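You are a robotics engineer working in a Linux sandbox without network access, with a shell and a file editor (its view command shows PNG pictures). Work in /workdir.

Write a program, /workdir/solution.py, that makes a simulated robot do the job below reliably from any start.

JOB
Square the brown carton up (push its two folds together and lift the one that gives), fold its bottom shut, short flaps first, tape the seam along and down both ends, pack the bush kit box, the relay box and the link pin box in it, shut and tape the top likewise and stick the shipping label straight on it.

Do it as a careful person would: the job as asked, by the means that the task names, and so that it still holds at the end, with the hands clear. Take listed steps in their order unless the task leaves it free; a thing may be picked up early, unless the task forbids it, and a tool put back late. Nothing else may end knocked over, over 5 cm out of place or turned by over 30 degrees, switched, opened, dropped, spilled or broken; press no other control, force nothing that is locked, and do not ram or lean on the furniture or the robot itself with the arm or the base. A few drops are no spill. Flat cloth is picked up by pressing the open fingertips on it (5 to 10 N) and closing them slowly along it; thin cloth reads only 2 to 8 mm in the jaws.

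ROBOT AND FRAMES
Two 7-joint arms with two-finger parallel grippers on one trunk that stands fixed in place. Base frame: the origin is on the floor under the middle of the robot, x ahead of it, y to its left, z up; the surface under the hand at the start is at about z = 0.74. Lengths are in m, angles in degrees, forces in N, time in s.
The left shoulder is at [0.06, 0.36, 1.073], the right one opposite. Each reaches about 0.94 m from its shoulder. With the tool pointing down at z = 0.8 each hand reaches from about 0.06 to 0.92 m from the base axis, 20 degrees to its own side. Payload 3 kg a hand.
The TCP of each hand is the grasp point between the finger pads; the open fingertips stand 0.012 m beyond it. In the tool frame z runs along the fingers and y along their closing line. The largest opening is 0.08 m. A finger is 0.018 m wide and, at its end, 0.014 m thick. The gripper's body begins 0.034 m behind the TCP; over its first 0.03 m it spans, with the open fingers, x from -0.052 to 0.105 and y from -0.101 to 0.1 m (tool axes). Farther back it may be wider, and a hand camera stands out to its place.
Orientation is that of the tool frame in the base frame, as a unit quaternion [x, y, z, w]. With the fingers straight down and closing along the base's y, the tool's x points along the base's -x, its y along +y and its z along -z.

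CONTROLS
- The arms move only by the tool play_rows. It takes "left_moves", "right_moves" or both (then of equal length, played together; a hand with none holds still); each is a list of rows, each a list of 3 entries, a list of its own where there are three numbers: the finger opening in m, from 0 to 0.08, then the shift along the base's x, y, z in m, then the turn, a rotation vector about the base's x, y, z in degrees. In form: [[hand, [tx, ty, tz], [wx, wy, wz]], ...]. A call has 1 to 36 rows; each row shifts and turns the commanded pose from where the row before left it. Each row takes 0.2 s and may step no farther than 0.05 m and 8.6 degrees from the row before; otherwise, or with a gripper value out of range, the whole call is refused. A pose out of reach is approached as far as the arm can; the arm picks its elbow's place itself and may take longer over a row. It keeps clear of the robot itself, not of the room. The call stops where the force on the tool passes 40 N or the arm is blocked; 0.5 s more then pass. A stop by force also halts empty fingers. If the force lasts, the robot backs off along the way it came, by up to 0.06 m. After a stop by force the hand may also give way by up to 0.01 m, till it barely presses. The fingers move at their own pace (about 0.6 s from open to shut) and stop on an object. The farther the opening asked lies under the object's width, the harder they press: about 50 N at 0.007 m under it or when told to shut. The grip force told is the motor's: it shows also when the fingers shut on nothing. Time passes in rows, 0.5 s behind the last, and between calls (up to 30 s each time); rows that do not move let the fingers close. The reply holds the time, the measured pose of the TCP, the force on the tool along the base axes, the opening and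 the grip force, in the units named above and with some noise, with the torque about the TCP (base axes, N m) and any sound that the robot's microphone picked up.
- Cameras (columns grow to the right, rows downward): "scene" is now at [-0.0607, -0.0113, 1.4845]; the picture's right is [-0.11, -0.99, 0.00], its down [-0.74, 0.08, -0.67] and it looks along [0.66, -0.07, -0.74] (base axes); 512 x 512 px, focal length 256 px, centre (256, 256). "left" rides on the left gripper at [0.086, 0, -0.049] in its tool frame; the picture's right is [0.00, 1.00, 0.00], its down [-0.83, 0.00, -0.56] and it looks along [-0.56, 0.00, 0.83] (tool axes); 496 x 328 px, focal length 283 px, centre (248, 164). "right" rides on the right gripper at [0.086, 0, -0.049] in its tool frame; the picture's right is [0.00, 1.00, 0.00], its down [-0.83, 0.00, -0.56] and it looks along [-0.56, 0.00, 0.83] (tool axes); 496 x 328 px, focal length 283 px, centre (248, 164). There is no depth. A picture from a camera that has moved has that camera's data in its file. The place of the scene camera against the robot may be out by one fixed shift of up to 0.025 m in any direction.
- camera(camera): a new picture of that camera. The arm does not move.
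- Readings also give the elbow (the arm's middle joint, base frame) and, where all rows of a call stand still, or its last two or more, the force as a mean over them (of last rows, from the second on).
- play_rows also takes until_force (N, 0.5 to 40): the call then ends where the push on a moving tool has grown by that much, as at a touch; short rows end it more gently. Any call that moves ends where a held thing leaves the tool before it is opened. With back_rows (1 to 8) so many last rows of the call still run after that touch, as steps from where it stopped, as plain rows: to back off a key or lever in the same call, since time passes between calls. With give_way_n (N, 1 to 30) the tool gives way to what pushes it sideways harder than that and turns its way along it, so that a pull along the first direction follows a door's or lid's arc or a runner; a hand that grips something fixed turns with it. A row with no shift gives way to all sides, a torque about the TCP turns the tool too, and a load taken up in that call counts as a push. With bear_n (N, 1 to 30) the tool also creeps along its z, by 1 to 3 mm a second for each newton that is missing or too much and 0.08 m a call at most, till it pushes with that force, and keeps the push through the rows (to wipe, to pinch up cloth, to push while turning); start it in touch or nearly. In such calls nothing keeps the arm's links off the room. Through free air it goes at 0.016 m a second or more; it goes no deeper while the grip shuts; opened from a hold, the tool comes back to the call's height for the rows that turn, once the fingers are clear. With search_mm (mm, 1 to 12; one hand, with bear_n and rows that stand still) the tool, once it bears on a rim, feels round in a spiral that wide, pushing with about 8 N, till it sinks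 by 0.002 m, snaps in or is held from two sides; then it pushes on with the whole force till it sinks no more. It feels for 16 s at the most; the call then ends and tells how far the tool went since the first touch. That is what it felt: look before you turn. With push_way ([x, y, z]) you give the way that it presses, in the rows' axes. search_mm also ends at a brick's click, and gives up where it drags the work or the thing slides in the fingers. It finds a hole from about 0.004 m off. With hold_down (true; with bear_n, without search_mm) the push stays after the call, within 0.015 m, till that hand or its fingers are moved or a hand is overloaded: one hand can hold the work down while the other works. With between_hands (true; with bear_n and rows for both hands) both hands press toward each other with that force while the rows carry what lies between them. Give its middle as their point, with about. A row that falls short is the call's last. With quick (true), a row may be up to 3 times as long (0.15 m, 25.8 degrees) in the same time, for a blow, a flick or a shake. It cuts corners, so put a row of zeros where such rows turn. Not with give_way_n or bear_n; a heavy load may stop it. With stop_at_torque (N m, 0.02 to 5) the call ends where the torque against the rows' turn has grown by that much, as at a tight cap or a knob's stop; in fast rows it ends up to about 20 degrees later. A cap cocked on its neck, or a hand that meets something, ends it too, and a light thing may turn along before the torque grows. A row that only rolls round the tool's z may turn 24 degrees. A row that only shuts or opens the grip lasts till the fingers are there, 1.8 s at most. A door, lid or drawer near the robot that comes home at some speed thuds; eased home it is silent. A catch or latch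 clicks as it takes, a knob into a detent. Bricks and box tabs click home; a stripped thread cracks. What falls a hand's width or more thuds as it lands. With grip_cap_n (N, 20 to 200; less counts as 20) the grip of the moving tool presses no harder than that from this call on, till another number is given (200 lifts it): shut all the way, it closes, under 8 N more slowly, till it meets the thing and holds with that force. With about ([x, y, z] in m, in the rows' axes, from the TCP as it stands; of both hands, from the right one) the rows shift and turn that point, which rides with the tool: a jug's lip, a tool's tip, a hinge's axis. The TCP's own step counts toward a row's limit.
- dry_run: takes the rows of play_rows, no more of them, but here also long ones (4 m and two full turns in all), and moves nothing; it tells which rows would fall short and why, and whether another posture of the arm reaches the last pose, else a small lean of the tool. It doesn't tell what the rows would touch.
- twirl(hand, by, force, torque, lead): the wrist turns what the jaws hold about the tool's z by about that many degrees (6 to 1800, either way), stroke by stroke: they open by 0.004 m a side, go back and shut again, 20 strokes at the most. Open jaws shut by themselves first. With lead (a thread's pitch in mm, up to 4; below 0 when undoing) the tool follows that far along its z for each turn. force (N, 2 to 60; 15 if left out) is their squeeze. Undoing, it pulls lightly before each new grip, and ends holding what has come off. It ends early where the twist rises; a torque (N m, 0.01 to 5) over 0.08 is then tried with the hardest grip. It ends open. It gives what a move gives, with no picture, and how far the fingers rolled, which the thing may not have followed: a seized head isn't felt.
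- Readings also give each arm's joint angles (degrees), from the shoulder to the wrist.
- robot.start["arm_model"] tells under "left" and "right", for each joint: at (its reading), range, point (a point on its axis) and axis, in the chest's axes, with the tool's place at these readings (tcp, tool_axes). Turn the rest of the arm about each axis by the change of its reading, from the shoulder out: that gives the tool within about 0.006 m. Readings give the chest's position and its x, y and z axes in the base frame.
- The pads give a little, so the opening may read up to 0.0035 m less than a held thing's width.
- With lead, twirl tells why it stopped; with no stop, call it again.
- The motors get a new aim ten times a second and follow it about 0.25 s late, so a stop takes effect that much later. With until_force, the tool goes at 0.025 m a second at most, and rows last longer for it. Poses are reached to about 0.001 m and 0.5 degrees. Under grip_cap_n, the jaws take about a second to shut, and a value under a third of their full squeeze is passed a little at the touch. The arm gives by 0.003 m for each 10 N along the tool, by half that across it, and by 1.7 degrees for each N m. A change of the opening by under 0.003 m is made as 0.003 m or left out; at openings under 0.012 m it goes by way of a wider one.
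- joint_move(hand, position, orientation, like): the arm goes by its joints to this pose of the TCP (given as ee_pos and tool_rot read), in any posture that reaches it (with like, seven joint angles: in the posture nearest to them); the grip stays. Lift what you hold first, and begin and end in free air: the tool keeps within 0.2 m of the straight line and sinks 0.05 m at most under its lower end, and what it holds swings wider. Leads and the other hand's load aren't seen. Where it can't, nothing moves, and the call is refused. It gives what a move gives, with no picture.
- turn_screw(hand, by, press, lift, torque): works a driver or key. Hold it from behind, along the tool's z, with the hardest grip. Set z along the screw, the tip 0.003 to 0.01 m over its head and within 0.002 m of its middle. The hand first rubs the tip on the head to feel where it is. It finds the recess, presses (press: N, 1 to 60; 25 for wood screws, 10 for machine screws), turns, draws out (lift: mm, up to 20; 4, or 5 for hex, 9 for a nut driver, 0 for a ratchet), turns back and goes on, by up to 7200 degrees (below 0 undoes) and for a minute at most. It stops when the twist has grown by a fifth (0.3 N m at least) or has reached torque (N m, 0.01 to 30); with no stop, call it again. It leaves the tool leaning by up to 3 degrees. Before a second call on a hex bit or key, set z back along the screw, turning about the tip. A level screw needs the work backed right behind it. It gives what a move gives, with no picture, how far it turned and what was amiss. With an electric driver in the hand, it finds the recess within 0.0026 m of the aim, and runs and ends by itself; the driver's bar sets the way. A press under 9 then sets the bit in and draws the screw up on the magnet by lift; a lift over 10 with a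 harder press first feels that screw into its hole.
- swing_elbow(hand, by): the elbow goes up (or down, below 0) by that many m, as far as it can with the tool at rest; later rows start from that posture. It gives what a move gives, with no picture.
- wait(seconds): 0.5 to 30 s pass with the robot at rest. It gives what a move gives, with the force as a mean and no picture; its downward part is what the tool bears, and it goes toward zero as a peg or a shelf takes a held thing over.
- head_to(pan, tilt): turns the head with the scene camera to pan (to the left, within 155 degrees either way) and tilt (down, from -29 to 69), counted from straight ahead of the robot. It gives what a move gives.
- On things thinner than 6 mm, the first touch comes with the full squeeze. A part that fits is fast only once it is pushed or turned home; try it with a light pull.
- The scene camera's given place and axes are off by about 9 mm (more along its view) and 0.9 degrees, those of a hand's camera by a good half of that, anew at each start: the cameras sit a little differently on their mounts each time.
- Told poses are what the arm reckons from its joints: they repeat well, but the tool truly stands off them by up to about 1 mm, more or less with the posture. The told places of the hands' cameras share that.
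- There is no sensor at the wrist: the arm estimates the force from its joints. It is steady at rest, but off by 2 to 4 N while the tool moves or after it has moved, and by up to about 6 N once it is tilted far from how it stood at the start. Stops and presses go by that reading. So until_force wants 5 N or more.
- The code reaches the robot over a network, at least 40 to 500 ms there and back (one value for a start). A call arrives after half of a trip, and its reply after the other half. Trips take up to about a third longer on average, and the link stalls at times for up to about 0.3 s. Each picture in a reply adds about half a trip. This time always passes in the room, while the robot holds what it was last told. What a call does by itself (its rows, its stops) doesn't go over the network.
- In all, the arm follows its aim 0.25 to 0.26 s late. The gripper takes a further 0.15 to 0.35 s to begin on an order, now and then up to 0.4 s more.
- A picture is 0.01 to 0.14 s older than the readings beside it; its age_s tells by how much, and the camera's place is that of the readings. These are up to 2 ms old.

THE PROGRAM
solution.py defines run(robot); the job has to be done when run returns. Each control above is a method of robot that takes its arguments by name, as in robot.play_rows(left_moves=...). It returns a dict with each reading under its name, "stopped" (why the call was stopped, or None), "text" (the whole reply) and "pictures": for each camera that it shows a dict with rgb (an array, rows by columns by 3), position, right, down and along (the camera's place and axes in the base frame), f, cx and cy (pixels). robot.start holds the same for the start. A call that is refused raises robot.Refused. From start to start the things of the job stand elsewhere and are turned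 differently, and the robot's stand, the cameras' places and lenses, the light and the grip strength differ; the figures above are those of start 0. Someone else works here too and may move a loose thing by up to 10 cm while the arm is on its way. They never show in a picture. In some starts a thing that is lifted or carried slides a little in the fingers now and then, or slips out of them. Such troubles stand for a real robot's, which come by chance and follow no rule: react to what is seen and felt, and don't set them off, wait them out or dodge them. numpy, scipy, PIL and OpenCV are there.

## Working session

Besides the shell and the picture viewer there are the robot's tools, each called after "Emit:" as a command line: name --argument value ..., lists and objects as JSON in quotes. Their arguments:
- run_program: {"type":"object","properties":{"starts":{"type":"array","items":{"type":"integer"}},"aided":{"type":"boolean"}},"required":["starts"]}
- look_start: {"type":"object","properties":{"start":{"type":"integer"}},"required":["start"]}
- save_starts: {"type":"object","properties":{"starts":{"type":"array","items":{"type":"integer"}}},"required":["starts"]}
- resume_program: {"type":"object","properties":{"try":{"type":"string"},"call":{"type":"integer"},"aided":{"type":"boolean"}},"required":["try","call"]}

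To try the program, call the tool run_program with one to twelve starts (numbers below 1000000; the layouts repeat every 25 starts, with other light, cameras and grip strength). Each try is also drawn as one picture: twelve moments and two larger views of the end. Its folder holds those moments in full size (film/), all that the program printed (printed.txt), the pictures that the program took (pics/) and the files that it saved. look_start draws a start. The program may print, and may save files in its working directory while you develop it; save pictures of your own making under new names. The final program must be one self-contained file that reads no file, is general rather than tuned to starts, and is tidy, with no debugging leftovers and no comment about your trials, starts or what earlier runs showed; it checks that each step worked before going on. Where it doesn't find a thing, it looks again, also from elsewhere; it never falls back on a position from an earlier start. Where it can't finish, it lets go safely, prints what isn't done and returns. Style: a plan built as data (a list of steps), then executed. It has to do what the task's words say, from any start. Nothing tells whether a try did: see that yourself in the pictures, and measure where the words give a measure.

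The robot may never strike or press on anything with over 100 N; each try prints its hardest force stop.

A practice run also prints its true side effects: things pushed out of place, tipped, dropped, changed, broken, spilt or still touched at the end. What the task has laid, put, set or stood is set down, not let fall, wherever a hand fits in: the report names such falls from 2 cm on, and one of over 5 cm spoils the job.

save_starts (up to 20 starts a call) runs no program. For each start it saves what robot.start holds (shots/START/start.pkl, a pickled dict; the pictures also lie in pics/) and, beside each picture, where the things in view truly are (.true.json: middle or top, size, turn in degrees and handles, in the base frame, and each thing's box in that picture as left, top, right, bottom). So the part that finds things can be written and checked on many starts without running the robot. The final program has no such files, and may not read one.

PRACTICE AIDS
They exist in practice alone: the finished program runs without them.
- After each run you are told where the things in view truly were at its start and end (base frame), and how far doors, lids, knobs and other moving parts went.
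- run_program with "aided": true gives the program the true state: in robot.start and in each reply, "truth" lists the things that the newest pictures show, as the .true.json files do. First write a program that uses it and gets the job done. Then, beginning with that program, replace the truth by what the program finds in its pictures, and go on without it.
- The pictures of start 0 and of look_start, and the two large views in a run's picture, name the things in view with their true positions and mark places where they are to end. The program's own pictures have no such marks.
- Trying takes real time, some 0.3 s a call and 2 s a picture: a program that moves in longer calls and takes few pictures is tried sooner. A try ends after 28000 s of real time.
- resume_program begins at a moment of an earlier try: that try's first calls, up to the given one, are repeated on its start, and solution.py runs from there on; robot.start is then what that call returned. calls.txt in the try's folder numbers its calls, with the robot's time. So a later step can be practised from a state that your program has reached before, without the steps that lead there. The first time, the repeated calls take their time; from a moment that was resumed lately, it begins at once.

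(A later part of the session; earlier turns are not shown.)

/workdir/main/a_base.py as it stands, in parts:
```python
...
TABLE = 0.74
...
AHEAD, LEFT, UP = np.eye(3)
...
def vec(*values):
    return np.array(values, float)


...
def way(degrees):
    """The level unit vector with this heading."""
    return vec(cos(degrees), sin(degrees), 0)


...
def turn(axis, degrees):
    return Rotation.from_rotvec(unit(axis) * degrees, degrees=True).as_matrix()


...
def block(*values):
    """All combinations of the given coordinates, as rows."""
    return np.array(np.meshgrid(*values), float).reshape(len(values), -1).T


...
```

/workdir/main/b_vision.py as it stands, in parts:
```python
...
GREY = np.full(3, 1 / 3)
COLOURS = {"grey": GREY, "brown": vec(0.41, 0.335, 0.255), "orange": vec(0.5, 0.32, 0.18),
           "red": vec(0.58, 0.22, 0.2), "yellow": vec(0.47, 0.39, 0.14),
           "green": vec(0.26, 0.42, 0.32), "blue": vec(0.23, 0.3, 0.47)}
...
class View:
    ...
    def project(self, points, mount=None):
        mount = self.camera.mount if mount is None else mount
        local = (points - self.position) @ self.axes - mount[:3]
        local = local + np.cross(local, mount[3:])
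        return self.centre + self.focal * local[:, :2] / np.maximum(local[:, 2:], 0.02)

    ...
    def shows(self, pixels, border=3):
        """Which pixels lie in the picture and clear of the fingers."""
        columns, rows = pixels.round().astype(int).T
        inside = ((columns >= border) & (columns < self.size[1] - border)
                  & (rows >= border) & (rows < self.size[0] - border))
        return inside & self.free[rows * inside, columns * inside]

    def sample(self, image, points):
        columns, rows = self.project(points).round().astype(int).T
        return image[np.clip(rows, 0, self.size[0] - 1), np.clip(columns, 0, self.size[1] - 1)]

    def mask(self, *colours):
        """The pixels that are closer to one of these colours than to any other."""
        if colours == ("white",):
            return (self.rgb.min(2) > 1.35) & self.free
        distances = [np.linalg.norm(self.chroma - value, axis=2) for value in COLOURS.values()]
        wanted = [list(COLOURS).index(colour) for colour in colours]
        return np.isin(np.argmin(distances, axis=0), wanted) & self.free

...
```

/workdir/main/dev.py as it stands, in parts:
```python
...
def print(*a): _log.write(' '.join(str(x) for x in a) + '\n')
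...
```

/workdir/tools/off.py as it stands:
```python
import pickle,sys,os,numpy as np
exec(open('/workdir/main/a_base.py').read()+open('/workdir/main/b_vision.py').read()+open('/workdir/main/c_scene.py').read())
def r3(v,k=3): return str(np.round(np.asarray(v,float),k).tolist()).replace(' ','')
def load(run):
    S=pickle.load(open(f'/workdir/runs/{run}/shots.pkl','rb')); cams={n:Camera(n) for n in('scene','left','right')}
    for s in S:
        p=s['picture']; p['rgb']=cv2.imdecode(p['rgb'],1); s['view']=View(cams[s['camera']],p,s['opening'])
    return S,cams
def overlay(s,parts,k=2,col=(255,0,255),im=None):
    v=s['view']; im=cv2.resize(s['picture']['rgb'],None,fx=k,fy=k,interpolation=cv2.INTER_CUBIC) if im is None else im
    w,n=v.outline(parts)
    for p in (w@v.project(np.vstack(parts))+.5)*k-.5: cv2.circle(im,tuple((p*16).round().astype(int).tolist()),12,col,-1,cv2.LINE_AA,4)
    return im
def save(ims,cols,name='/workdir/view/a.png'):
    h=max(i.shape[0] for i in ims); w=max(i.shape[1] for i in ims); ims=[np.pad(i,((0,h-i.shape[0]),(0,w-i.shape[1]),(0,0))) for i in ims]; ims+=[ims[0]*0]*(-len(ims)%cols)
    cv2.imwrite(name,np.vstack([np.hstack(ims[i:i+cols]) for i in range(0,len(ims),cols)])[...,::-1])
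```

```bash
cd /workdir && tools/S 086 16
```

```text
== 086_start12 site [0.64,0.05] table [0.53,0.655,-0.655] [0.965,-0.235,0.23]
  [1] TROUBLE #44 the fingers met something @ clear_boxes:1418,set_aside:1402
  [1] #81 STOP row 5 (left hand): the held thing left the tool; the commanded pose is now the  [0,0,-1] [0,-1,0]
  [1] TROUBLE #81 row 5 (left hand): the held thing left the tool;  @ clear_boxes:1418,set_aside:1405
  [14] #301 heard thud
  [14] #301 STOP row 19 (left hand): the held thing left the tool; the commanded pose is now the [1,1,-1] [0,1,0]
  [14] TROUBLE #301 row 19 (left hand): the held thing left the tool;  @ pack:1751,go:269
  [14] #328 STOP row 4 (left hand): the held thing left the tool; the commanded pose is now the  [0,1,0] [-1,-1,2]
  [14] TROUBLE #328 row 4 (left hand): the held thing left the tool;  @ pack:1741,set_aside:1405
  [14] held relay box [-3.8,-1.0,-2.1] [0.0,4.7] q0.95
  [14] held relay box [-3.6,-1.3,-2.5] [0.0,5.4] q0.64
  [16] held link pin box [-0.3,-0.9,-5.0] [0.0,-5.1] q0.93
  [16] held link pin box [-1.1,-1.4,-6.6] [0.0,-5.8] q0.70
  [25] held held label [9.0,1.5,0.9] [1.7,-1.0] q0.89
  [27] DONE
  [27] end #599 t1150 real 1177
  tape .09 .16 .18 .16 .08 .16 .17 .16 | down -1 -1 0 0 -0 -3 -3 30 -0 | ['label #597 [-2,-1,0] -0 0 [0.845, 0.845]'] | fits 16
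== 086_start18 site [0.64,0.12] table [0.525,0.705,-0.605] [0.955,-0.255,0.215]
  [2] fit flat carton [0.653,-0.024] -98.6 q0.36 err -11.7 -98.2 -0.6
  [2] fit flat carton [0.653,-0.028] -98.7 q0.35 err -12.0 -102.3 -0.7
  [2] fit flat carton [0.653,-0.027] -98.7 q0.35 err -12.0 -101.4 -0.7
  [2] fit flat carton [0.653,-0.028] -98.7 q0.37 err -12.4 -102.1 -0.7
  [2] TROUBLE #98 the flat carton cannot be made out @ slide_flat:1434,inspect:938
  [2] fit flat carton [0.653,-0.028] -98.6 q0.35 err -11.9 -102.4 -0.6
  [2] fit flat carton [0.653,-0.028] -98.7 q0.34 err -11.9 -102.6 -0.7
  [2] fit flat carton [0.653,-0.028] -98.6 q0.35 err -12.3 -102.4 -0.6
  [2] fit flat carton [0.653,-0.027] -98.6 q0.36 err -12.0 -101.9 -0.6
  [2] TROUBLE #117 the flat carton cannot be made out @ slide_flat:1434,inspect:938
  [2] fit flat carton [0.653,-0.027] -98.7 q0.35 err -12.0 -101.8 -0.7
  [2] fit flat carton [0.653,-0.026] -98.6 q0.35 err -12.1 -101.0 -0.6
  [2] fit flat carton [0.653,-0.027] -98.6 q0.35 err -12.1 -101.4 -0.6
  [2] fit flat carton [0.653,-0.028] -98.7 q0.34 err -11.9 -102.2 -0.7
  [2] TROUBLE #133 the flat carton cannot be made out @ slide_flat:1434,inspect:938
  [2] GAVE UP
  [2] end #150 t262 real 228
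  tape | down -1 0 -1 | [] | fits 0
== 086_start19 site [0.63,0.08] table [0.53,0.705,-0.6] [0.92,-0.12,0.345]
  [1] #44 STOP row 4 (left hand): the held thing left the tool; the commanded pose is now the  [1,-1,-2] [0,0,1]
  [1] TROUBLE #44 row 4 (left hand): the held thing left the tool;  @ clear_boxes:1418,set_aside:1405
  [1] #69 STOP row 7 (right hand): the held thing left the tool; the commanded pose is now the [0,-2,0] [1,0,0]
  [1] TROUBLE #69 row 7 (right hand): the held thing left the tool;  @ clear_boxes:1418,set_aside:1405
  [2] fit flat carton [0.646,-0.007] -97.9 q0.04 err -33.6 -101.7 -19.9
  [2] fit flat carton [0.689,0.041] -78.2 q0.43 err 9.9 -54.3 -0.2
  [2] fit flat carton [0.689,0.041] -78.1 q0.45 err 9.6 -53.7 -0.1
  [2] fit flat carton [0.671,0.087] -82.5 q0.35 err -8.2 -7.6 -4.5
  [2] TROUBLE #124 the flat carton cannot be made out @ slide_flat:1434,inspect:938
  [2] fit flat carton [0.647,-0.015] -97.7 q0.05 err -32.3 -110.5 -19.7
  [2] fit flat carton [0.689,0.055] -78.2 q0.43 err 9.7 -54.0 -0.2
  [2] fit flat carton [0.689,0.056] -78.2 q0.44 err 9.5 -53.2 -0.2
  [2] fit flat carton [0.689,0.055] -78.2 q0.44 err 9.8 -53.7 -0.2
  [2] fit flat carton [0.69,0.052] -78.3 q0.43 err 10.5 -57.2 -0.3
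  [2] TROUBLE #153 the flat carton cannot be made out @ slide_flat:1434,inspect:938
  [2] end #185 t334 real 265
  tape | down -1 -0 -1 | [] | fits 0
== 086_start21 site [0.63,0.1] table [0.53,0.55,-0.745] [1.005,-0.35,0.12]
  [9] #212 STOP row 4 (right hand): the force on the tool passed its limit at 48 N (the reading [2,-1,0] [-2,2,1]
  [9] TROUBLE #212 row 4 (right hand): the force on the tool passed its limit at 48 N (the readings are from after the stop);  @ tape:1610,go:269
  [9] TROUBLE #254 the tape gun cannot be made out @ tape:1605,take_gun:1574
  [9] REFUSED joint_move it found no way there; nothing moved
  [9] REFUSED joint_move it found no way there; nothing moved
  [9] REFUSED joint_move it found no way there; nothing moved
  [9] TROUBLE #286 the right arm finds no way: it found no way there; nothing moved @ tape:1609,reach:343
  [9] TROUBLE #325 the tape gun cannot be made out @ tape:1605,take_gun:1574
  [9] GAVE UP
  [9] end #334 t613 real 532
  tape | down 0 5 -0 -0 0 -0 | [] | fits 25
== 086_start23 site [0.64,0.04] table [0.53,0.7,-0.6] [0.865,-0.1,0.36]
  [4] #95 STOP row 15 (left hand): the force on the tool passed its limit at 40 N (the reading [2,2,2] [0,0,2]
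  [4] TROUBLE #95 row 15 (left hand): the force on the tool passed its limit at 40 N (the readings are from after the stop);  @ square_up:1469,both:273
  [2] fit flat carton [0.79,0.084] -106.6 q0.23 err 118.1 91.5 3.4
  [2] fit flat carton [0.786,0.085] -106.5 q0.22 err 114.6 92.7 3.5
  [2] fit flat carton [0.789,0.084] -106.9 q0.28 err 116.9 91.8 3.1
  [2] TROUBLE #117 the flat carton cannot be made out @ slide_flat:1434,inspect:938
  [2] fit flat carton [0.789,0.084] -106.5 q0.20 err 117.6 91.6 3.5
  [2] fit flat carton [0.789,0.084] -106.9 q0.30 err 117.1 92.3 3.1
  [2] fit flat carton [0.788,0.084] -106.9 q0.29 err 116.2 92.2 3.1
  [2] fit flat carton [0.79,0.083] -106.7 q0.22 err 117.9 91.3 3.3
  [2] TROUBLE #133 the flat carton cannot be made out @ slide_flat:1434,inspect:938
  [2] fit flat carton [0.787,0.084] -106.7 q0.21 err 115.5 91.8 3.3
  [2] fit flat carton [0.789,0.084] -107.0 q0.29 err 117.4 91.5 3.0
  [2] fit flat carton [0.791,0.084] -105.8 q0.26 err 119.5 91.4 4.2
  [2] fit flat carton [0.789,0.084] -106.9 q0.28 err 117.0 92.0 3.1
  [2] GAVE UP
  [2] end #166 t332 real 283
  tape | down 1 -0 -0 | [] | fits 0
== 086_start3 site [0.63,-0.04] table [0.525,0.555,-0.74] [0.915,-0.36,0.105]
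  [1] #46 STOP row 4 (left hand): the held thing left the tool; the commanded pose is now the  [0,-1,-1] [0,0,0]
  [1] TROUBLE #46 row 4 (left hand): the held thing left the tool;  @ clear_boxes:1418,set_aside:1405
  [1] #70 heard thud
  [1] #70 STOP row 15 (right hand): the held thing left the tool; the commanded pose is now th [0,-2,-1] [-1,0,2]
  [1] TROUBLE #70 row 15 (right hand): the held thing left the tool;  @ clear_boxes:1418,set_aside:1405
  [14] held relay box [-5.1,0.6,-1.8] [0.0,8.5] q1.00
  [14] TROUBLE #294 the relay box has turned in the fingers @ pack:1754,require:19
  [14] TROUBLE #324 the relay box is not in the fingers @ pack:1747,pick_up:1289
  [22] press l 6:0.2/22.0 12:2.4/22.0 17:4.8/22.0 19:5.8/22.0 21:5.6/22.4 22:5.4/22.4 24:7.4/22.4 r [2,-1,24] G45
  [27] DONE
  [27] end #601 t1390 real 1423
  tape .08 .16 .18 .17 .08 .16 .17 .17 | down -0 4 -0 0 -0 -4 -3 31 -1 | ['label #599 [-2,-1,0] -0 0 [0.845, 0.845]'] | fits 32
== 086_start8 site [0.63,0.0] table [0.53,0.55,-0.75] [0.875,-0.315,0.14]
  [2] fit flat carton [0.533,-0.137] -67.8 q0.08 err -123.7 -35.6 23.2
  [2] fit flat carton [0.578,-0.157] -80.1 q0.06 err -78.5 -54.9 10.9
  [2] fit flat carton [0.592,-0.099] -91.2 q0.13 err -65.2 2.3 -0.2
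  [2] fit flat carton [0.583,-0.1] -91.4 q0.12 err -73.3 1.9 -0.4
  [2] TROUBLE #83 the flat carton cannot be made out @ slide_flat:1434,inspect:938
  [2] fit flat carton [0.58,-0.158] -80.7 q0.05 err -76.8 -56.1 10.3
  [2] fit flat carton [0.595,-0.166] -85.9 q0.05 err -62.0 -63.9 5.1
  [2] fit flat carton [0.583,-0.1] -91.1 q0.10 err -73.3 1.9 -0.1
  [2] fit flat carton [0.586,-0.1] -91.0 q0.12 err -70.9 1.6 0.0
  [2] TROUBLE #99 the flat carton cannot be made out @ slide_flat:1434,inspect:938
  [2] fit flat carton [0.58,-0.157] -80.9 q0.06 err -76.5 -54.8 10.1
  [2] fit flat carton [0.587,-0.1] -91.0 q0.14 err -69.7 1.6 -0.0
  [2] fit flat carton [0.595,-0.166] -85.8 q0.05 err -62.1 -64.2 5.2
  [2] fit flat carton [0.595,-0.166] -85.9 q0.06 err -61.5 -64.1 5.1
  [2] TROUBLE #115 the flat carton cannot be made out @ slide_flat:1434,inspect:938
  [2] GAVE UP
  [2] end #132 t213 real 187
  tape | down -1 2 | [] | fits 0
== 086_start9 site [0.67,0.06] table [0.53,0.5,-0.8] [0.98,-0.185,0.1]
  [9] #175 STOP row 5 (left hand): the force on the tool passed its limit at 56 N (the readings [-1,1,4] [0,0,0]
  [9] TROUBLE #175 row 5 (left hand): the force on the tool passed its limit at 56 N (the readings are from after the stop);  @ tape:1605,take_gun:1576
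  [9] #190 STOP row 5 (left hand): the force on the tool passed its limit at 45 N (the readings [0,0,2] [0,-1,0]
  [9] TROUBLE #190 row 5 (left hand): the force on the tool passed its limit at 45 N (the readings are from after the stop);  @ tape:1605,take_gun:1576
  [9] #205 STOP row 5 (left hand): the force on the tool passed its limit at 44 N (the readings [-2,2,2] [-1,0,0]
  [9] TROUBLE #205 row 5 (left hand): the force on the tool passed its limit at 44 N (the readings are from after the stop);  @ tape:1605,take_gun:1576
  [9] #220 STOP row 5 (left hand): the force on the tool passed its limit at 46 N (the readings [-1,2,2] [-1,0,1]
  [9] TROUBLE #220 row 5 (left hand): the force on the tool passed its limit at 46 N (the readings are from after the stop);  @ tape:1605,take_gun:1576
  [9] GAVE UP
  [9] end #230 t497 real 397
  tape | down -0 -0 -1 -1 | [] | fits 25
```

```bash
cd /workdir && cat > x/v1.py <<'E'
import sys; sys.path.insert(0,'/workdir/tools')
from off import *
ims=[]
for s,n in ((8,83),(18,98),(19,124),(23,117)):
    S,c=load(f'086_start{s}'); sel=[x for x in S if x['n']<=n]
    h=[x for x in sel if x['camera']!='scene'][-1]; sc=[x for x in sel if x['camera']=='scene'][-1]
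    print(s,h['n'],h['camera'],r3(h['view'].position),sc['n'])
    for x in (h,sc):
        im=x['picture']['rgb']; m=np.uint8(x['view'].mask('brown'))*255
        if x is sc: im,m=im[100:428,8:504],m[100:428,8:504]
        ims+= [im]
        if x is h: ims+=[np.dstack([m]*3)]
save(ims,3)
E
python x/v1.py
```

```text
8 83 right [0.388,-0.107,1.174] 81
18 98 left [0.398,0.074,1.173] 96
19 124 left [0.411,0.094,1.174] 122
23 117 left [0.587,0.084,1.174] 115
```

View /workdir/view/a.png

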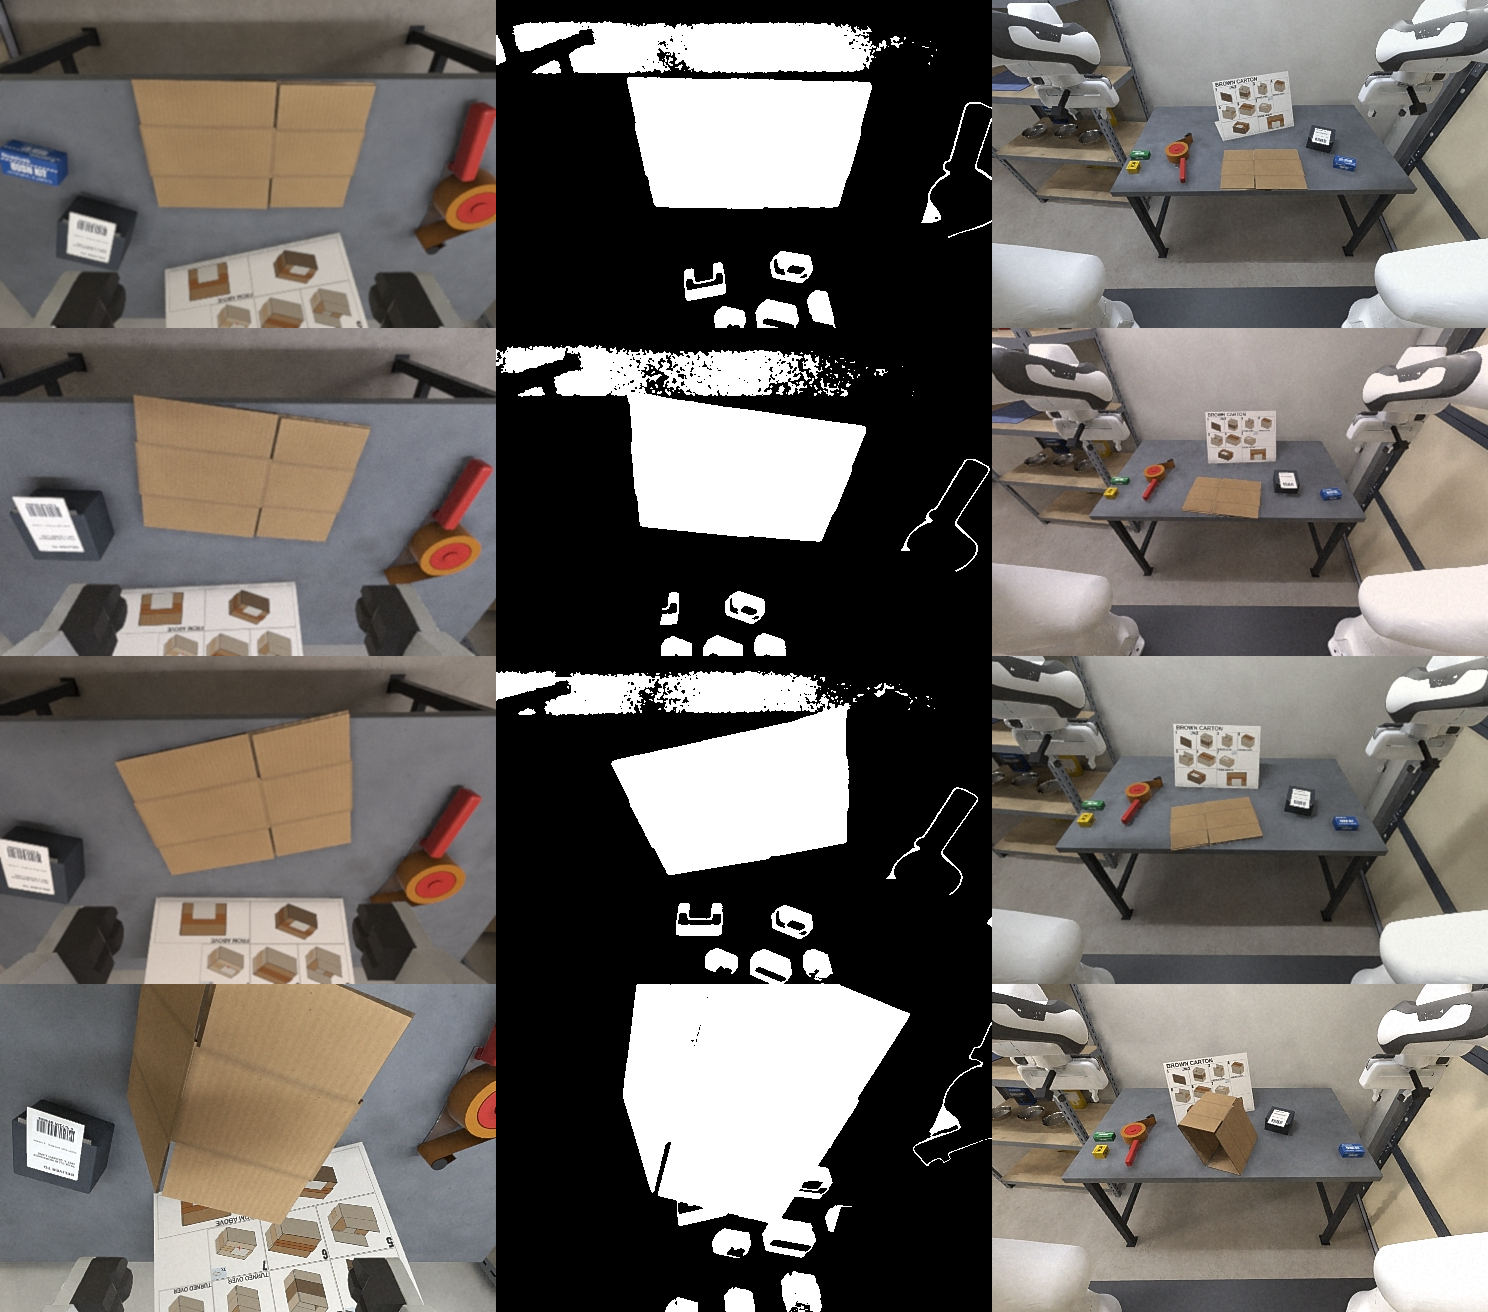

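```bash
cd /workdir && cat > x/v2.py <<'E'
import sys,glob; sys.path.insert(0,'/workdir/tools')
from off import *
line=COLOURS['brown']-GREY
for d in sorted(glob.glob('/workdir/runs/08[56]_*')):
    S,c=load(d.split('/')[-1]); fl=[];ca=[];br=[];cb=[]
    for x in S:
        if x['camera']=='scene' or not x['step'].startswith(('find','make room')): continue
        v=x['view']; al=(v.chroma-GREY)@line/(line@line)
        p=block(np.arange(0.3,0.49,0.005),np.arange(-0.3,0.3,0.005),(TABLE,)); ok=v.shows(v.project(p))&(((p-v.position)@v.axes)[:,2]>0.05)
        if ok.sum()>100: fl.append(np.percentile(v.sample(al,p)[ok],[50,97])); br.append(np.median(v.sample(v.rgb.mean(2),p)[ok]))
        t=x['truth'].get('brown carton inside')
        if t:
            u,a=way(t['yaw']),way(t['yaw']+90); m=vec(*t['top'][:2],0.75)+0.075*u+0.045*a
            p=m+block(np.arange(-.16,.16,.01),np.arange(-.1,.1,.01),(0,))@turn(UP,t['yaw']).T; ok=v.shows(v.project(p))
            if ok.sum()>100: ca.append(np.percentile(v.sample(al,p)[ok],[5,50])); cb.append(np.median(v.sample(v.rgb.mean(2),p)[ok]))
    print(d[-11:],'floor',r3(np.max(fl,0),2),'%.2f'%max(br),'carton',r3(np.min(ca,0),2),r3(np.max(ca,0),2),'%.2f'%min(cb))
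E
python x/v2.py; for s in 9 21 23; do echo == $s; grep -n -B7 -m1 "STOP" runs/086_start$s/log.txt | cut -c1-150; done
```

```text
/085_start1 floor [0.48,0.62] 1.21 carton [1.08,1.12] [1.16,1.21] 0.91
/085_start2 floor [0.53,0.68] 0.87 carton [1.03,1.08] [1.15,1.2] 0.96
/085_start3 floor [0.56,0.64] 1.11 carton [1.05,1.09] [1.16,1.23] 1.01
/085_start5 floor [0.57,0.69] 1.10 carton [1.09,1.13] [1.13,1.19] 1.01
086_start12 floor [0.52,0.7] 1.17 carton [1.09,1.15] [1.19,1.25] 0.94
086_start18 floor [0.56,0.74] 1.33 carton [1.06,1.11] [1.14,1.21] 1.02
086_start19 floor [0.53,0.69] 1.13 carton [1.07,1.11] [1.15,1.21] 0.98
086_start21 floor [0.42,0.58] 1.06 carton [0.7,0.76] [1.09,1.15] 1.00
086_start23 floor [0.53,1.29] 1.41 carton [-0.06,1.09] [1.16,1.21] 0.78
/086_start3 floor [0.56,0.64] 1.09 carton [1.03,1.08] [1.16,1.23] 1.01
/086_start8 floor [0.57,0.66] 1.25 carton [1.08,1.13] [1.15,1.23] 1.07
/086_start9 floor [0.57,0.69] 1.02 carton [1.06,1.1] [1.14,1.22] 0.97
== 9
45-   fit carton [0.7108,0.052] 8.0 z0.917 [8,87,90,42] q0.46 | true [0.675,0.079,0.911] -91 b:39,-1,88,83 t:1,2,0,0 w87
46-[7] turn the carton for taping #141 t334 real 285
47-   fit carton [0.6729,0.0577] 24.7 z0.917 [3,39,3,109] q0.67 | true [0.675,0.061,0.911] -155 b:38,0,88,83 t:1,2,0,0 w87
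48-[8] fold the long bottom flaps #156 t365 real 306
49-   fit carton [0.6699,0.0615] 24.8 z0.917 [3,45,45,83] q0.75 | true [0.671,0.065,0.911] -155 b:43,43,88,88 t:0,0,0,0 w87
50-[9] tape the bottom #170 t395 real 329
51-   fit tape gun [0.852,0.203] -9.7 q0.99 err -0.2 -0.9 -0.7
52:   #175 STOP stopped in row 5 (left hand): the force on the tool passed its limit at 56 N (the readings [-1,1,4] [0,0,0]
== 21
32-[7] turn the carton for taping #156 t331 real 283
33-   fit carton [0.6303,0.0987] 24.5 z0.917 [3,36,1,82] q0.77 | true [0.632,0.101,0.911] -155 b:34,0,87,82 t:0,0,0,0 w88
34-[8] fold the long bottom flaps #171 t356 real 301
35-   fit carton [0.6255,0.1056] 24.3 z0.917 [2,44,44,81] q0.70 | true [0.625,0.108,0.911] -155 b:42,42,86,86 t:1,0,0,0 w89
36-[9] tape the bottom #185 t382 real 322
37-   fit tape gun [0.748,0.288] -21.9 q0.93 err 1.4 -1.1 0.1
38-   held tape gun [0.0,-0.2,1.2] [-0.3,0.1] q1.00
39:   #212 STOP stopped in row 4 (right hand): the force on the tool passed its limit at 48 N (the reading [2,-1,0] [-2,2,1]
== 23
16-   fit link pin box [0.649,0.273] 1.3 q1.00 err 0.1 -1.7 0.3
17-   down -0 mm [-1,-2,0]
18-[2] make room round the flat carton #76 t159 real 149
19-   fit flat carton [0.7,0.03] -110.2 q0.91 err -0.9 0.4 0.8
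20-   fit flat carton [0.682,0.033] -109.8 q0.91 err -1.2 -0.1 0.2
21-[3] move the boxes that it hemmed in #89 t187 real 171
22-[4] square the carton up #89 t187 real 171
23:   #95 STOP stopped in row 15 (left hand): the force on the tool passed its limit at 40 N (the reading [2,2,2] [0,0,2]
```

View /workdir/runs/086_start9/film.png

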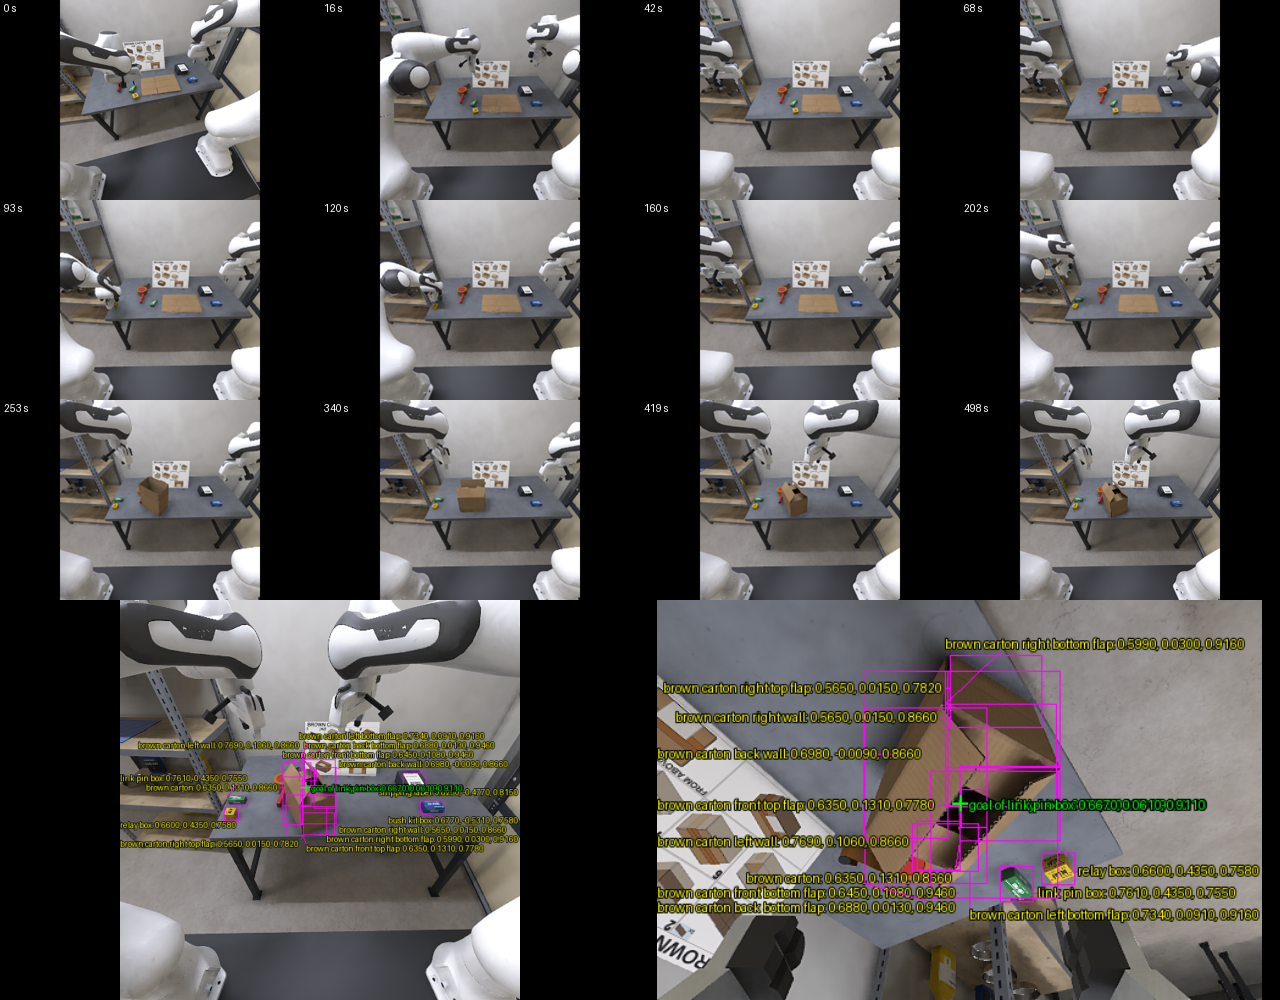

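```bash
cd /workdir && ls runs/086_start23/film runs/086_start21/film | tr '\n' ' '; sed -n 1,31p runs/086_start21/log.txt | cut -c1-140; sed -n 40,75p runs/086_start21/log.txt | cut -c1-140;  sed -n 1,10p runs/086_start23/log.txt | cut -c1-140; sed -n '1469p;1610p' runs/086_start23/solution.py; sed -n 90,97p runs/086_start23/calls.txt
```

```text
runs/086_start21/film: 00_0s.png 01_27s.png 02_60s.png 03_103s.png 04_151s.png 05_214s.png 06_304s.png 07_398s.png 08_483s.png 09_519s.png 10_581s.png 11_613s.png  runs/086_start23/film: 00_0s.png 01_13s.png 02_57s.png 03_70s.png 04_91s.png 05_132s.png 06_165s.png 07_231s.png 08_254s.png 09_278s.png 10_319s.png 11_332s.png [0] find the things #0 t0 real 0
   fit flat carton [0.727,-0.097] -90.0 q0.97 err 2.1 2.9 0.0
   fit flat carton [0.725,-0.101] -90.4 q0.96 err 0.1 -0.8 -0.4
   fit relay box [0.645,0.149] -80.0 q0.00 err 5.2 -1.3 -72.0
   fit bush kit box [0.656,-0.358] -89.4 q1.00 err -2.1 1.2 -1.4
   fit link pin box [0.78,0.115] 10.0 q0.00 err -0.5 -2.7 -3.0
   fit tape gun [0.762,0.272] 10.2 q1.00 err 17.9 2.9 0.2
   fit label [0.788,-0.389] -0.2 q1.00 err -7.4 0.9 -0.2
   fit label [0.793,-0.39] -0.5 q1.00 err -2.3 0.2 -0.5
   site [0.63,0.1] table [0.53,0.55,-0.745] [1.005,-0.35,0.12]
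[1] move the boxes out of the way #37 t64 real 54
   fit relay box [0.641,0.15] -7.7 q0.90 err 1.4 -0.4 0.3
   down 0 mm [2,-1,2]
   fit link pin box [0.781,0.117] 12.6 q1.00 err 1.0 -1.0 -0.4
   down 5 mm [2,0,2]
[2] make room round the flat carton #62 t129 real 118
   fit flat carton [0.723,-0.11] -93.2 q0.95 err -3.3 0.1 -0.2
   fit flat carton [0.711,-0.074] -94.0 q0.96 err -3.6 -0.3 -0.0
   fit flat carton [0.695,-0.069] -94.2 q0.94 err -3.0 -0.3 -0.2
[3] move the boxes that it hemmed in #84 t173 real 154
   fit relay box [0.661,0.48] -90.1 q1.00 err 0.4 0.4 -0.1
   down -0 mm [4,-1,2]
   fit link pin box [0.804,0.467] -66.5 q0.70 err 0.3 -0.1 -1.5
   fit link pin box [0.804,0.468] -65.5 q0.79 err -0.2 0.6 -0.5
   down -0 mm [5,-1,2]
[4] square the carton up #106 t216 real 186
   fit carton [0.6416,0.1014] 49.7 z0.917 [-9,-1,1,1] q0.78 | true [0.633,0.093,0.911] -130 b:0,0,0,0 t:0,0,0,0 w98
[5] turn the carton's ends to the hands #123 t258 real 227
   fit carton [0.6315,0.1176] 89.4 z0.917 [6,2,1,2] q0.79 | true [0.631,0.127,0.911] -90 b:0,0,0,0 t:0,0,0,0 w83
[6] fold the short bottom flaps #138 t282 real 244
   fit carton [0.6433,0.1215] 89.3 z0.917 [3,35,2,96] q0.73 | true [0.642,0.125,0.911] -90 b:35,0,87,83 t:0,0,0,0 w88
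   TROUBLE #212 stopped in row 4 (right hand): the force on the tool passed its limit at 48 N (the readings are from after the stop); the co
Could not tape the bottom: stopped in row 4 (right hand): the force on the tool passed its limit at 48 N (the readings are from after the st
   down 0 mm [3,-3,-1]
   fit carton [0.66,0.0847] 17.6 z0.917 [-3,17,66,48] q0.13 | true [0.71,0.067,0.911] -101 b:42,41,86,86 t:0,1,0,0 w89
   fit carton [0.7076,0.0654] 78.7 z0.917 [0,49,42,84] q0.75 | true [0.71,0.067,0.911] -101 b:42,41,86,86 t:0,1,0,0 w89
   fit carton [0.7076,0.0654] 78.7 z0.917 [0,49,42,84] q0.75 | true [0.71,0.067,0.911] -101 b:42,41,86,86 t:0,1,0,0 w89
   fit carton [0.6593,0.1498] 93.6 z0.917 [3,-1,5,-3] q0.17 | true [0.71,0.067,0.911] -101 b:42,41,86,86 t:0,1,0,0 w89
   fit carton [0.7347,0.0456] -6.0 z0.917 [0,-4,39,23] q0.24 | true [0.71,0.067,0.911] -101 b:42,41,86,86 t:0,1,0,0 w89
   fit carton [0.7394,0.0503] 2.1 z0.917 [10,-20,-44,-31] q0.24 | true [0.71,0.067,0.911] -101 b:42,41,86,86 t:0,1,0,0 w89
   fit carton [0.7107,0.0645] 79.6 z0.917 [1,-29,-43,31] q0.46 | true [0.71,0.067,0.911] -101 b:42,41,86,86 t:0,1,0,0 w89
   fit carton [0.708,0.0657] 79.0 z0.917 [1,48,42,38] q0.61 | true [0.71,0.067,0.911] -101 b:42,41,86,86 t:0,1,0,0 w89
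   fit carton [0.7102,0.0647] 79.3 z0.917 [1,47,-37,52] q0.51 | true [0.71,0.067,0.911] -101 b:42,41,86,86 t:0,1,0,0 w89
   fit carton [0.7102,0.0647] 79.2 z0.917 [1,47,-37,90] q0.50 | true [0.71,0.067,0.911] -101 b:42,41,86,86 t:0,1,0,0 w89
   fit carton [0.71,0.0648] 79.1 z0.917 [1,47,-34,91] q0.49 | true [0.71,0.067,0.911] -101 b:42,41,86,86 t:0,1,0,0 w89
   fit carton [0.7076,0.0654] 78.7 z0.917 [0,48,42,84] q0.74 | true [0.71,0.067,0.911] -101 b:42,41,86,86 t:0,1,0,0 w89
   fit carton [0.7076,0.0653] 78.7 z0.917 [0,48,42,84] q0.74 | true [0.71,0.067,0.911] -101 b:42,41,86,86 t:0,1,0,0 w89
   fit carton [0.7076,0.0654] 78.7 z0.917 [0,49,42,84] q0.74 | true [0.71,0.067,0.911] -101 b:42,41,86,86 t:0,1,0,0 w89
   fit carton [0.7076,0.0654] 78.7 z0.917 [0,49,42,84] q0.75 | true [0.71,0.067,0.911] -101 b:42,41,86,86 t:0,1,0,0 w89
   fit carton [0.7087,0.0653] 78.3 z0.917 [0,48,100,78] q0.60 | true [0.71,0.067,0.911] -101 b:42,41,86,86 t:0,1,0,0 w89
   fit carton [0.7086,0.0653] 78.3 z0.917 [0,48,100,78] q0.60 | true [0.71,0.067,0.911] -101 b:42,41,86,86 t:0,1,0,0 w89
[9] tape the bottom #230 t461 real 407
   TROUBLE #254 the tape gun cannot be made out @ tape:1605,take_gun:1574
Could not tape the bottom: the tape gun cannot be made out
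   fit carton [0.7082,0.0661] 78.5 z0.917 [0,48,41,83] q0.78 | true [0.71,0.067,0.911] -101 b:42,41,86,86 t:0,1,0,0 w89
[9] tape the bottom #263 t506 real 441
   fit tape gun [0.749,0.289] -22.1 q0.97 err 1.5 0.0 -0.1
   held tape gun [0.0,-0.2,1.7] [-0.3,-0.0] q1.00
   REFUSED joint_move it found no way there; nothing moved
   REFUSED joint_move it found no way there; nothing moved
   REFUSED joint_move it found no way there; nothing moved
   TROUBLE #286 the right arm finds no way: it found no way there; nothing moved @ tape:1609,reach:343
Could not tape the bottom: the right arm finds no way: it found no way there; nothing moved
   down -0 mm [3,0,-1]
   fit carton [0.7082,0.0661] 78.4 z0.917 [0,48,41,83] q0.78 | true [0.71,0.067,0.911] -101 b:42,41,86,86 t:0,1,0,0 w89
[9] tape the bottom #301 t569 real 499
   TROUBLE #325 the tape gun cannot be made out @ tape:1605,take_gun:1574
[0] find the things #0 t0 real 0
   fit flat carton [0.701,0.026] -110.7 q0.96 err 0.1 -3.4 0.3
   fit flat carton [0.702,0.031] -110.7 q0.95 err 0.7 1.1 0.3
   fit relay box [0.558,0.2] -70.0 q0.00 err -0.6 -0.1 -89.0
   fit bush kit box [0.696,-0.278] -22.6 q1.00 err -1.3 2.7 1.4
   fit link pin box [0.651,0.275] 0.0 q0.00 err 2.5 -0.1 -1.0
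   fit tape gun [0.738,0.46] 1.5 q1.00 err 9.0 0.1 -0.5
   fit label [0.824,-0.204] -21.8 q1.00 err -1.5 1.0 1.2
   fit label [0.825,-0.204] -23.4 q1.00 err 0.1 1.2 -0.4
   site [0.64,0.04] table [0.53,0.7,-0.6] [0.865,-0.1,0.36]
        arms.both(lambda hand: [opening_pose(flat, hand, stage) for stage in OPENING[1:]], least=4)
        arms.go("right", *holding[1:], step=0.005, spin=5, ramp=True)
90 193.5 s joint_move
91 195.5 s joint_move
92 197.8 s play_rows
93 199.8 s play_rows
94 208.0 s play_rows
95 211.6 s play_rows
96 212.9 s play_rows
97 214.5 s play_rows
```

```bash
cd /workdir && python - <<'E'
import cv2,numpy as np
f=['runs/086_start21/film/'+n for n in ('04_151s.png','05_214s.png','06_304s.png','07_398s.png','08_483s.png')]+['runs/086_start23/film/07_231s.png']
ims=[cv2.resize(cv2.imread(x)[130:350,130:380],None,fx=2,fy=2,interpolation=cv2.INTER_CUBIC) for x in f]
cv2.imwrite('view/a.png',np.vstack([np.hstack(ims[:3]),np.hstack(ims[3:])]))
E
cat tools/lay.py; cat tools/mockbot.py | head -60
```

```text
import json,glob,numpy as np
def layout(s):
    T={}
    for f in sorted(glob.glob(f'/workdir/shots/{s}/pics/*.true.json')):
        d=json.load(open(f))
        for t in (d['things'] if isinstance(d,dict) else d): T[t['name']]=t
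    return T
if __name__=='__main__':
  for s in range(25):
    T=layout(s); o=[]
    for n in('relay box','link pin box','bush kit box','red tape gun','shipping label','carton leaflet'):
        t=T.get(n)
        if t: c=t['centre']; o.append('%.2f,%.2f,%d'%(c[0],c[1],(t['yaw']+90*(n=='shipping label')+90)%180-90)+('!%.2f'%np.hypot(c[0]-.06,abs(c[1])-.36) if 'box' in n and np.hypot(c[0]-.06,abs(c[1])-.36)>.77 else ''))
        else: o.append('-')
    print(s,' '.join(o))
"""Kinematic stand-in for the robot: follows rows with its own IK and reports reach, joint margins and arm distance."""
import numpy as np, pickle
from scipy.spatial.transform import Rotation as Rot
ns={}; exec("import numpy as np\nfrom scipy.spatial.transform import Rotation as Rot\ndef A(*a): return np.array(a[0] if len(a)==1 else a,float)\ndef unit(v): v=A(v); return v/np.linalg.norm(v)\n"+open('/workdir/src/kin.py').read().split('def Q(R)')[0],ns)
Kin=ns['Kin']; H=('left','right')
def segd(a,b,c,d):
    t=np.linspace(0,1,9)[:,None]; P=a+(b-a)*t; v=d-c; u=np.clip((P-c)@v/max(v@v,1e-9),0,1)[:,None]
    return np.linalg.norm(P-c-u*v,axis=1).min()
class Refused(Exception): pass
class Mock:
    Refused=Refused
    def __init__(s,start=0,q=None,verbose=True,gain=0.005):
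        s.st=pickle.load(open(f'/workdir/shots/{start}/start.pkl','rb')); s.K={h:Kin(s.st,h) for h in H}
        s.q={h:np.radians(q[h]) if q and h in q else s.K[h].q0.copy() for h in H}; s.g={h:0.08 for h in H}
        s.cmd={h:s.K[h].fk(s.q[h])[:2] for h in H}; s.t=0; s.n=0; s.verbose=verbose; s.gain=gain; s.log=[]
        s.start={**s.st,**s.reply()}
    def caps(s,h):
        p,R,P,X=s.K[h].fk(s.q[h]); z=R[:,2]; f=P[6]
        return [(P[1],P[3],.065,'upper'),(P[3],P[4],.06,'fore'),(P[4],f-z*0.107,.055,'wrist'),(f-z*0.107,f,.048,'flange'),(p-z*0.07-R[:,1]*0.075,p-z*0.07+R[:,1]*0.075,.035,'hand'),(p-z*0.07,p-z*0.07+R[:,0]*0.09,.02,'cam'),(p,p-z*0.04,.015,'finger')]
    def gap(s): return min((segd(a[0],a[1],b[0],b[1])-a[2]-b[2]-(0.087 if not {'finger','cam'}&{a[3],b[3]} else 0.02),a[3]+'/'+b[3]) for a in s.caps('left') for b in s.caps('right'))
    def low(s,h): return min((min(a[0][2],a[1][2])-a[2],a[3]) for a in s.caps(h)[:4])
    def reply(s):
        o={'clock':s.t,'stopped':None,'text':'','pictures':{}}
        for h in H:
            p,R,P,X=s.K[h].fk(s.q[h])
            o.update({h+'_ee_pos':p.tolist(),h+'_tool_rot':Rot.from_matrix(R).as_quat().tolist(),h+'_wrist_force':[0,0,0],h+'_ft_torque':[0,0,0],h+'_grip_width':s.g[h],h+'_grasp_force':0,h+'_joint angles':np.degrees(s.q[h]).round(1).tolist(),h+'_elbow':P[3].tolist()})
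        return o
    def note(s,hs,m,e,gap,low):
        s.n+=1; bad=max(e.values())>3e-3 or gap[0]<0.0 or min(m.values())<6
        s.log.append((dict(m),dict(e),gap,bad))
        if s.verbose or bad and s.verbose is not None: print('%3d'%s.n,*['%s m%2d e%d z%.2f %s'%(h[0],m[h],e[h]*1000,low[h],str(np.degrees(s.q[h]).round().astype(int).tolist()).replace(' ','')) for h in hs],'gap %.3f %s'%gap if gap[0]<0.03 else '','<<<' if bad else '')
    def play_rows(s,left_moves=None,right_moves=None,**kw):
        rows={h:r for h,r in zip(H,(left_moves,right_moves)) if r}; m={h:99 for h in rows}; e={h:0 for h in rows}; gap=(9,''); low={h:9 for h in rows}
        for i in range(len(next(iter(rows.values())))):
            for h,r in rows.items():
                g,t,w=r[i]; assert np.linalg.norm(t)<=0.0501 and np.linalg.norm(w)<=24 and 0<=g<=0.08,r[i]
                p,R=s.cmd[h]; s.cmd[h]=(p+t,Rot.from_rotvec(w,degrees=True).as_matrix()@R); s.g[h]=g
                s.q[h],er=s.K[h].ik(*s.cmd[h],s.q[h],iters=10,centre=s.gain); m[h]=min(m[h],s.K[h].margin(s.q[h])); e[h]=max(e[h],er); low[h]=min(low[h],s.low(h)[0])
            gap=min(gap,s.gap()); s.t+=0.2
        s.t+=0.6; s.note(rows,m,e,gap,low); return s.reply()
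    def joint_move(s,hand,position,orientation,like=None):
        K=s.K[hand]; s.cmd[hand]=(np.array(position),Rot.from_quat(orientation).as_matrix())
        s.q[hand],e=K.ik(*s.cmd[hand],np.radians(like) if like is not None else s.q[hand],iters=100,centre=0.0); s.t+=4
        s.note([hand],{hand:K.margin(s.q[hand])},{hand:e},s.gap(),{hand:s.low(hand)[0]}); return s.reply()
    def camera(s,camera): return {**s.reply(),'pictures':{camera:{'rgb':np.zeros((8,8,3),np.uint8)}}}
    def wait(s,seconds): return s.reply()
    def head_to(s,pan,tilt): return s.reply()
```

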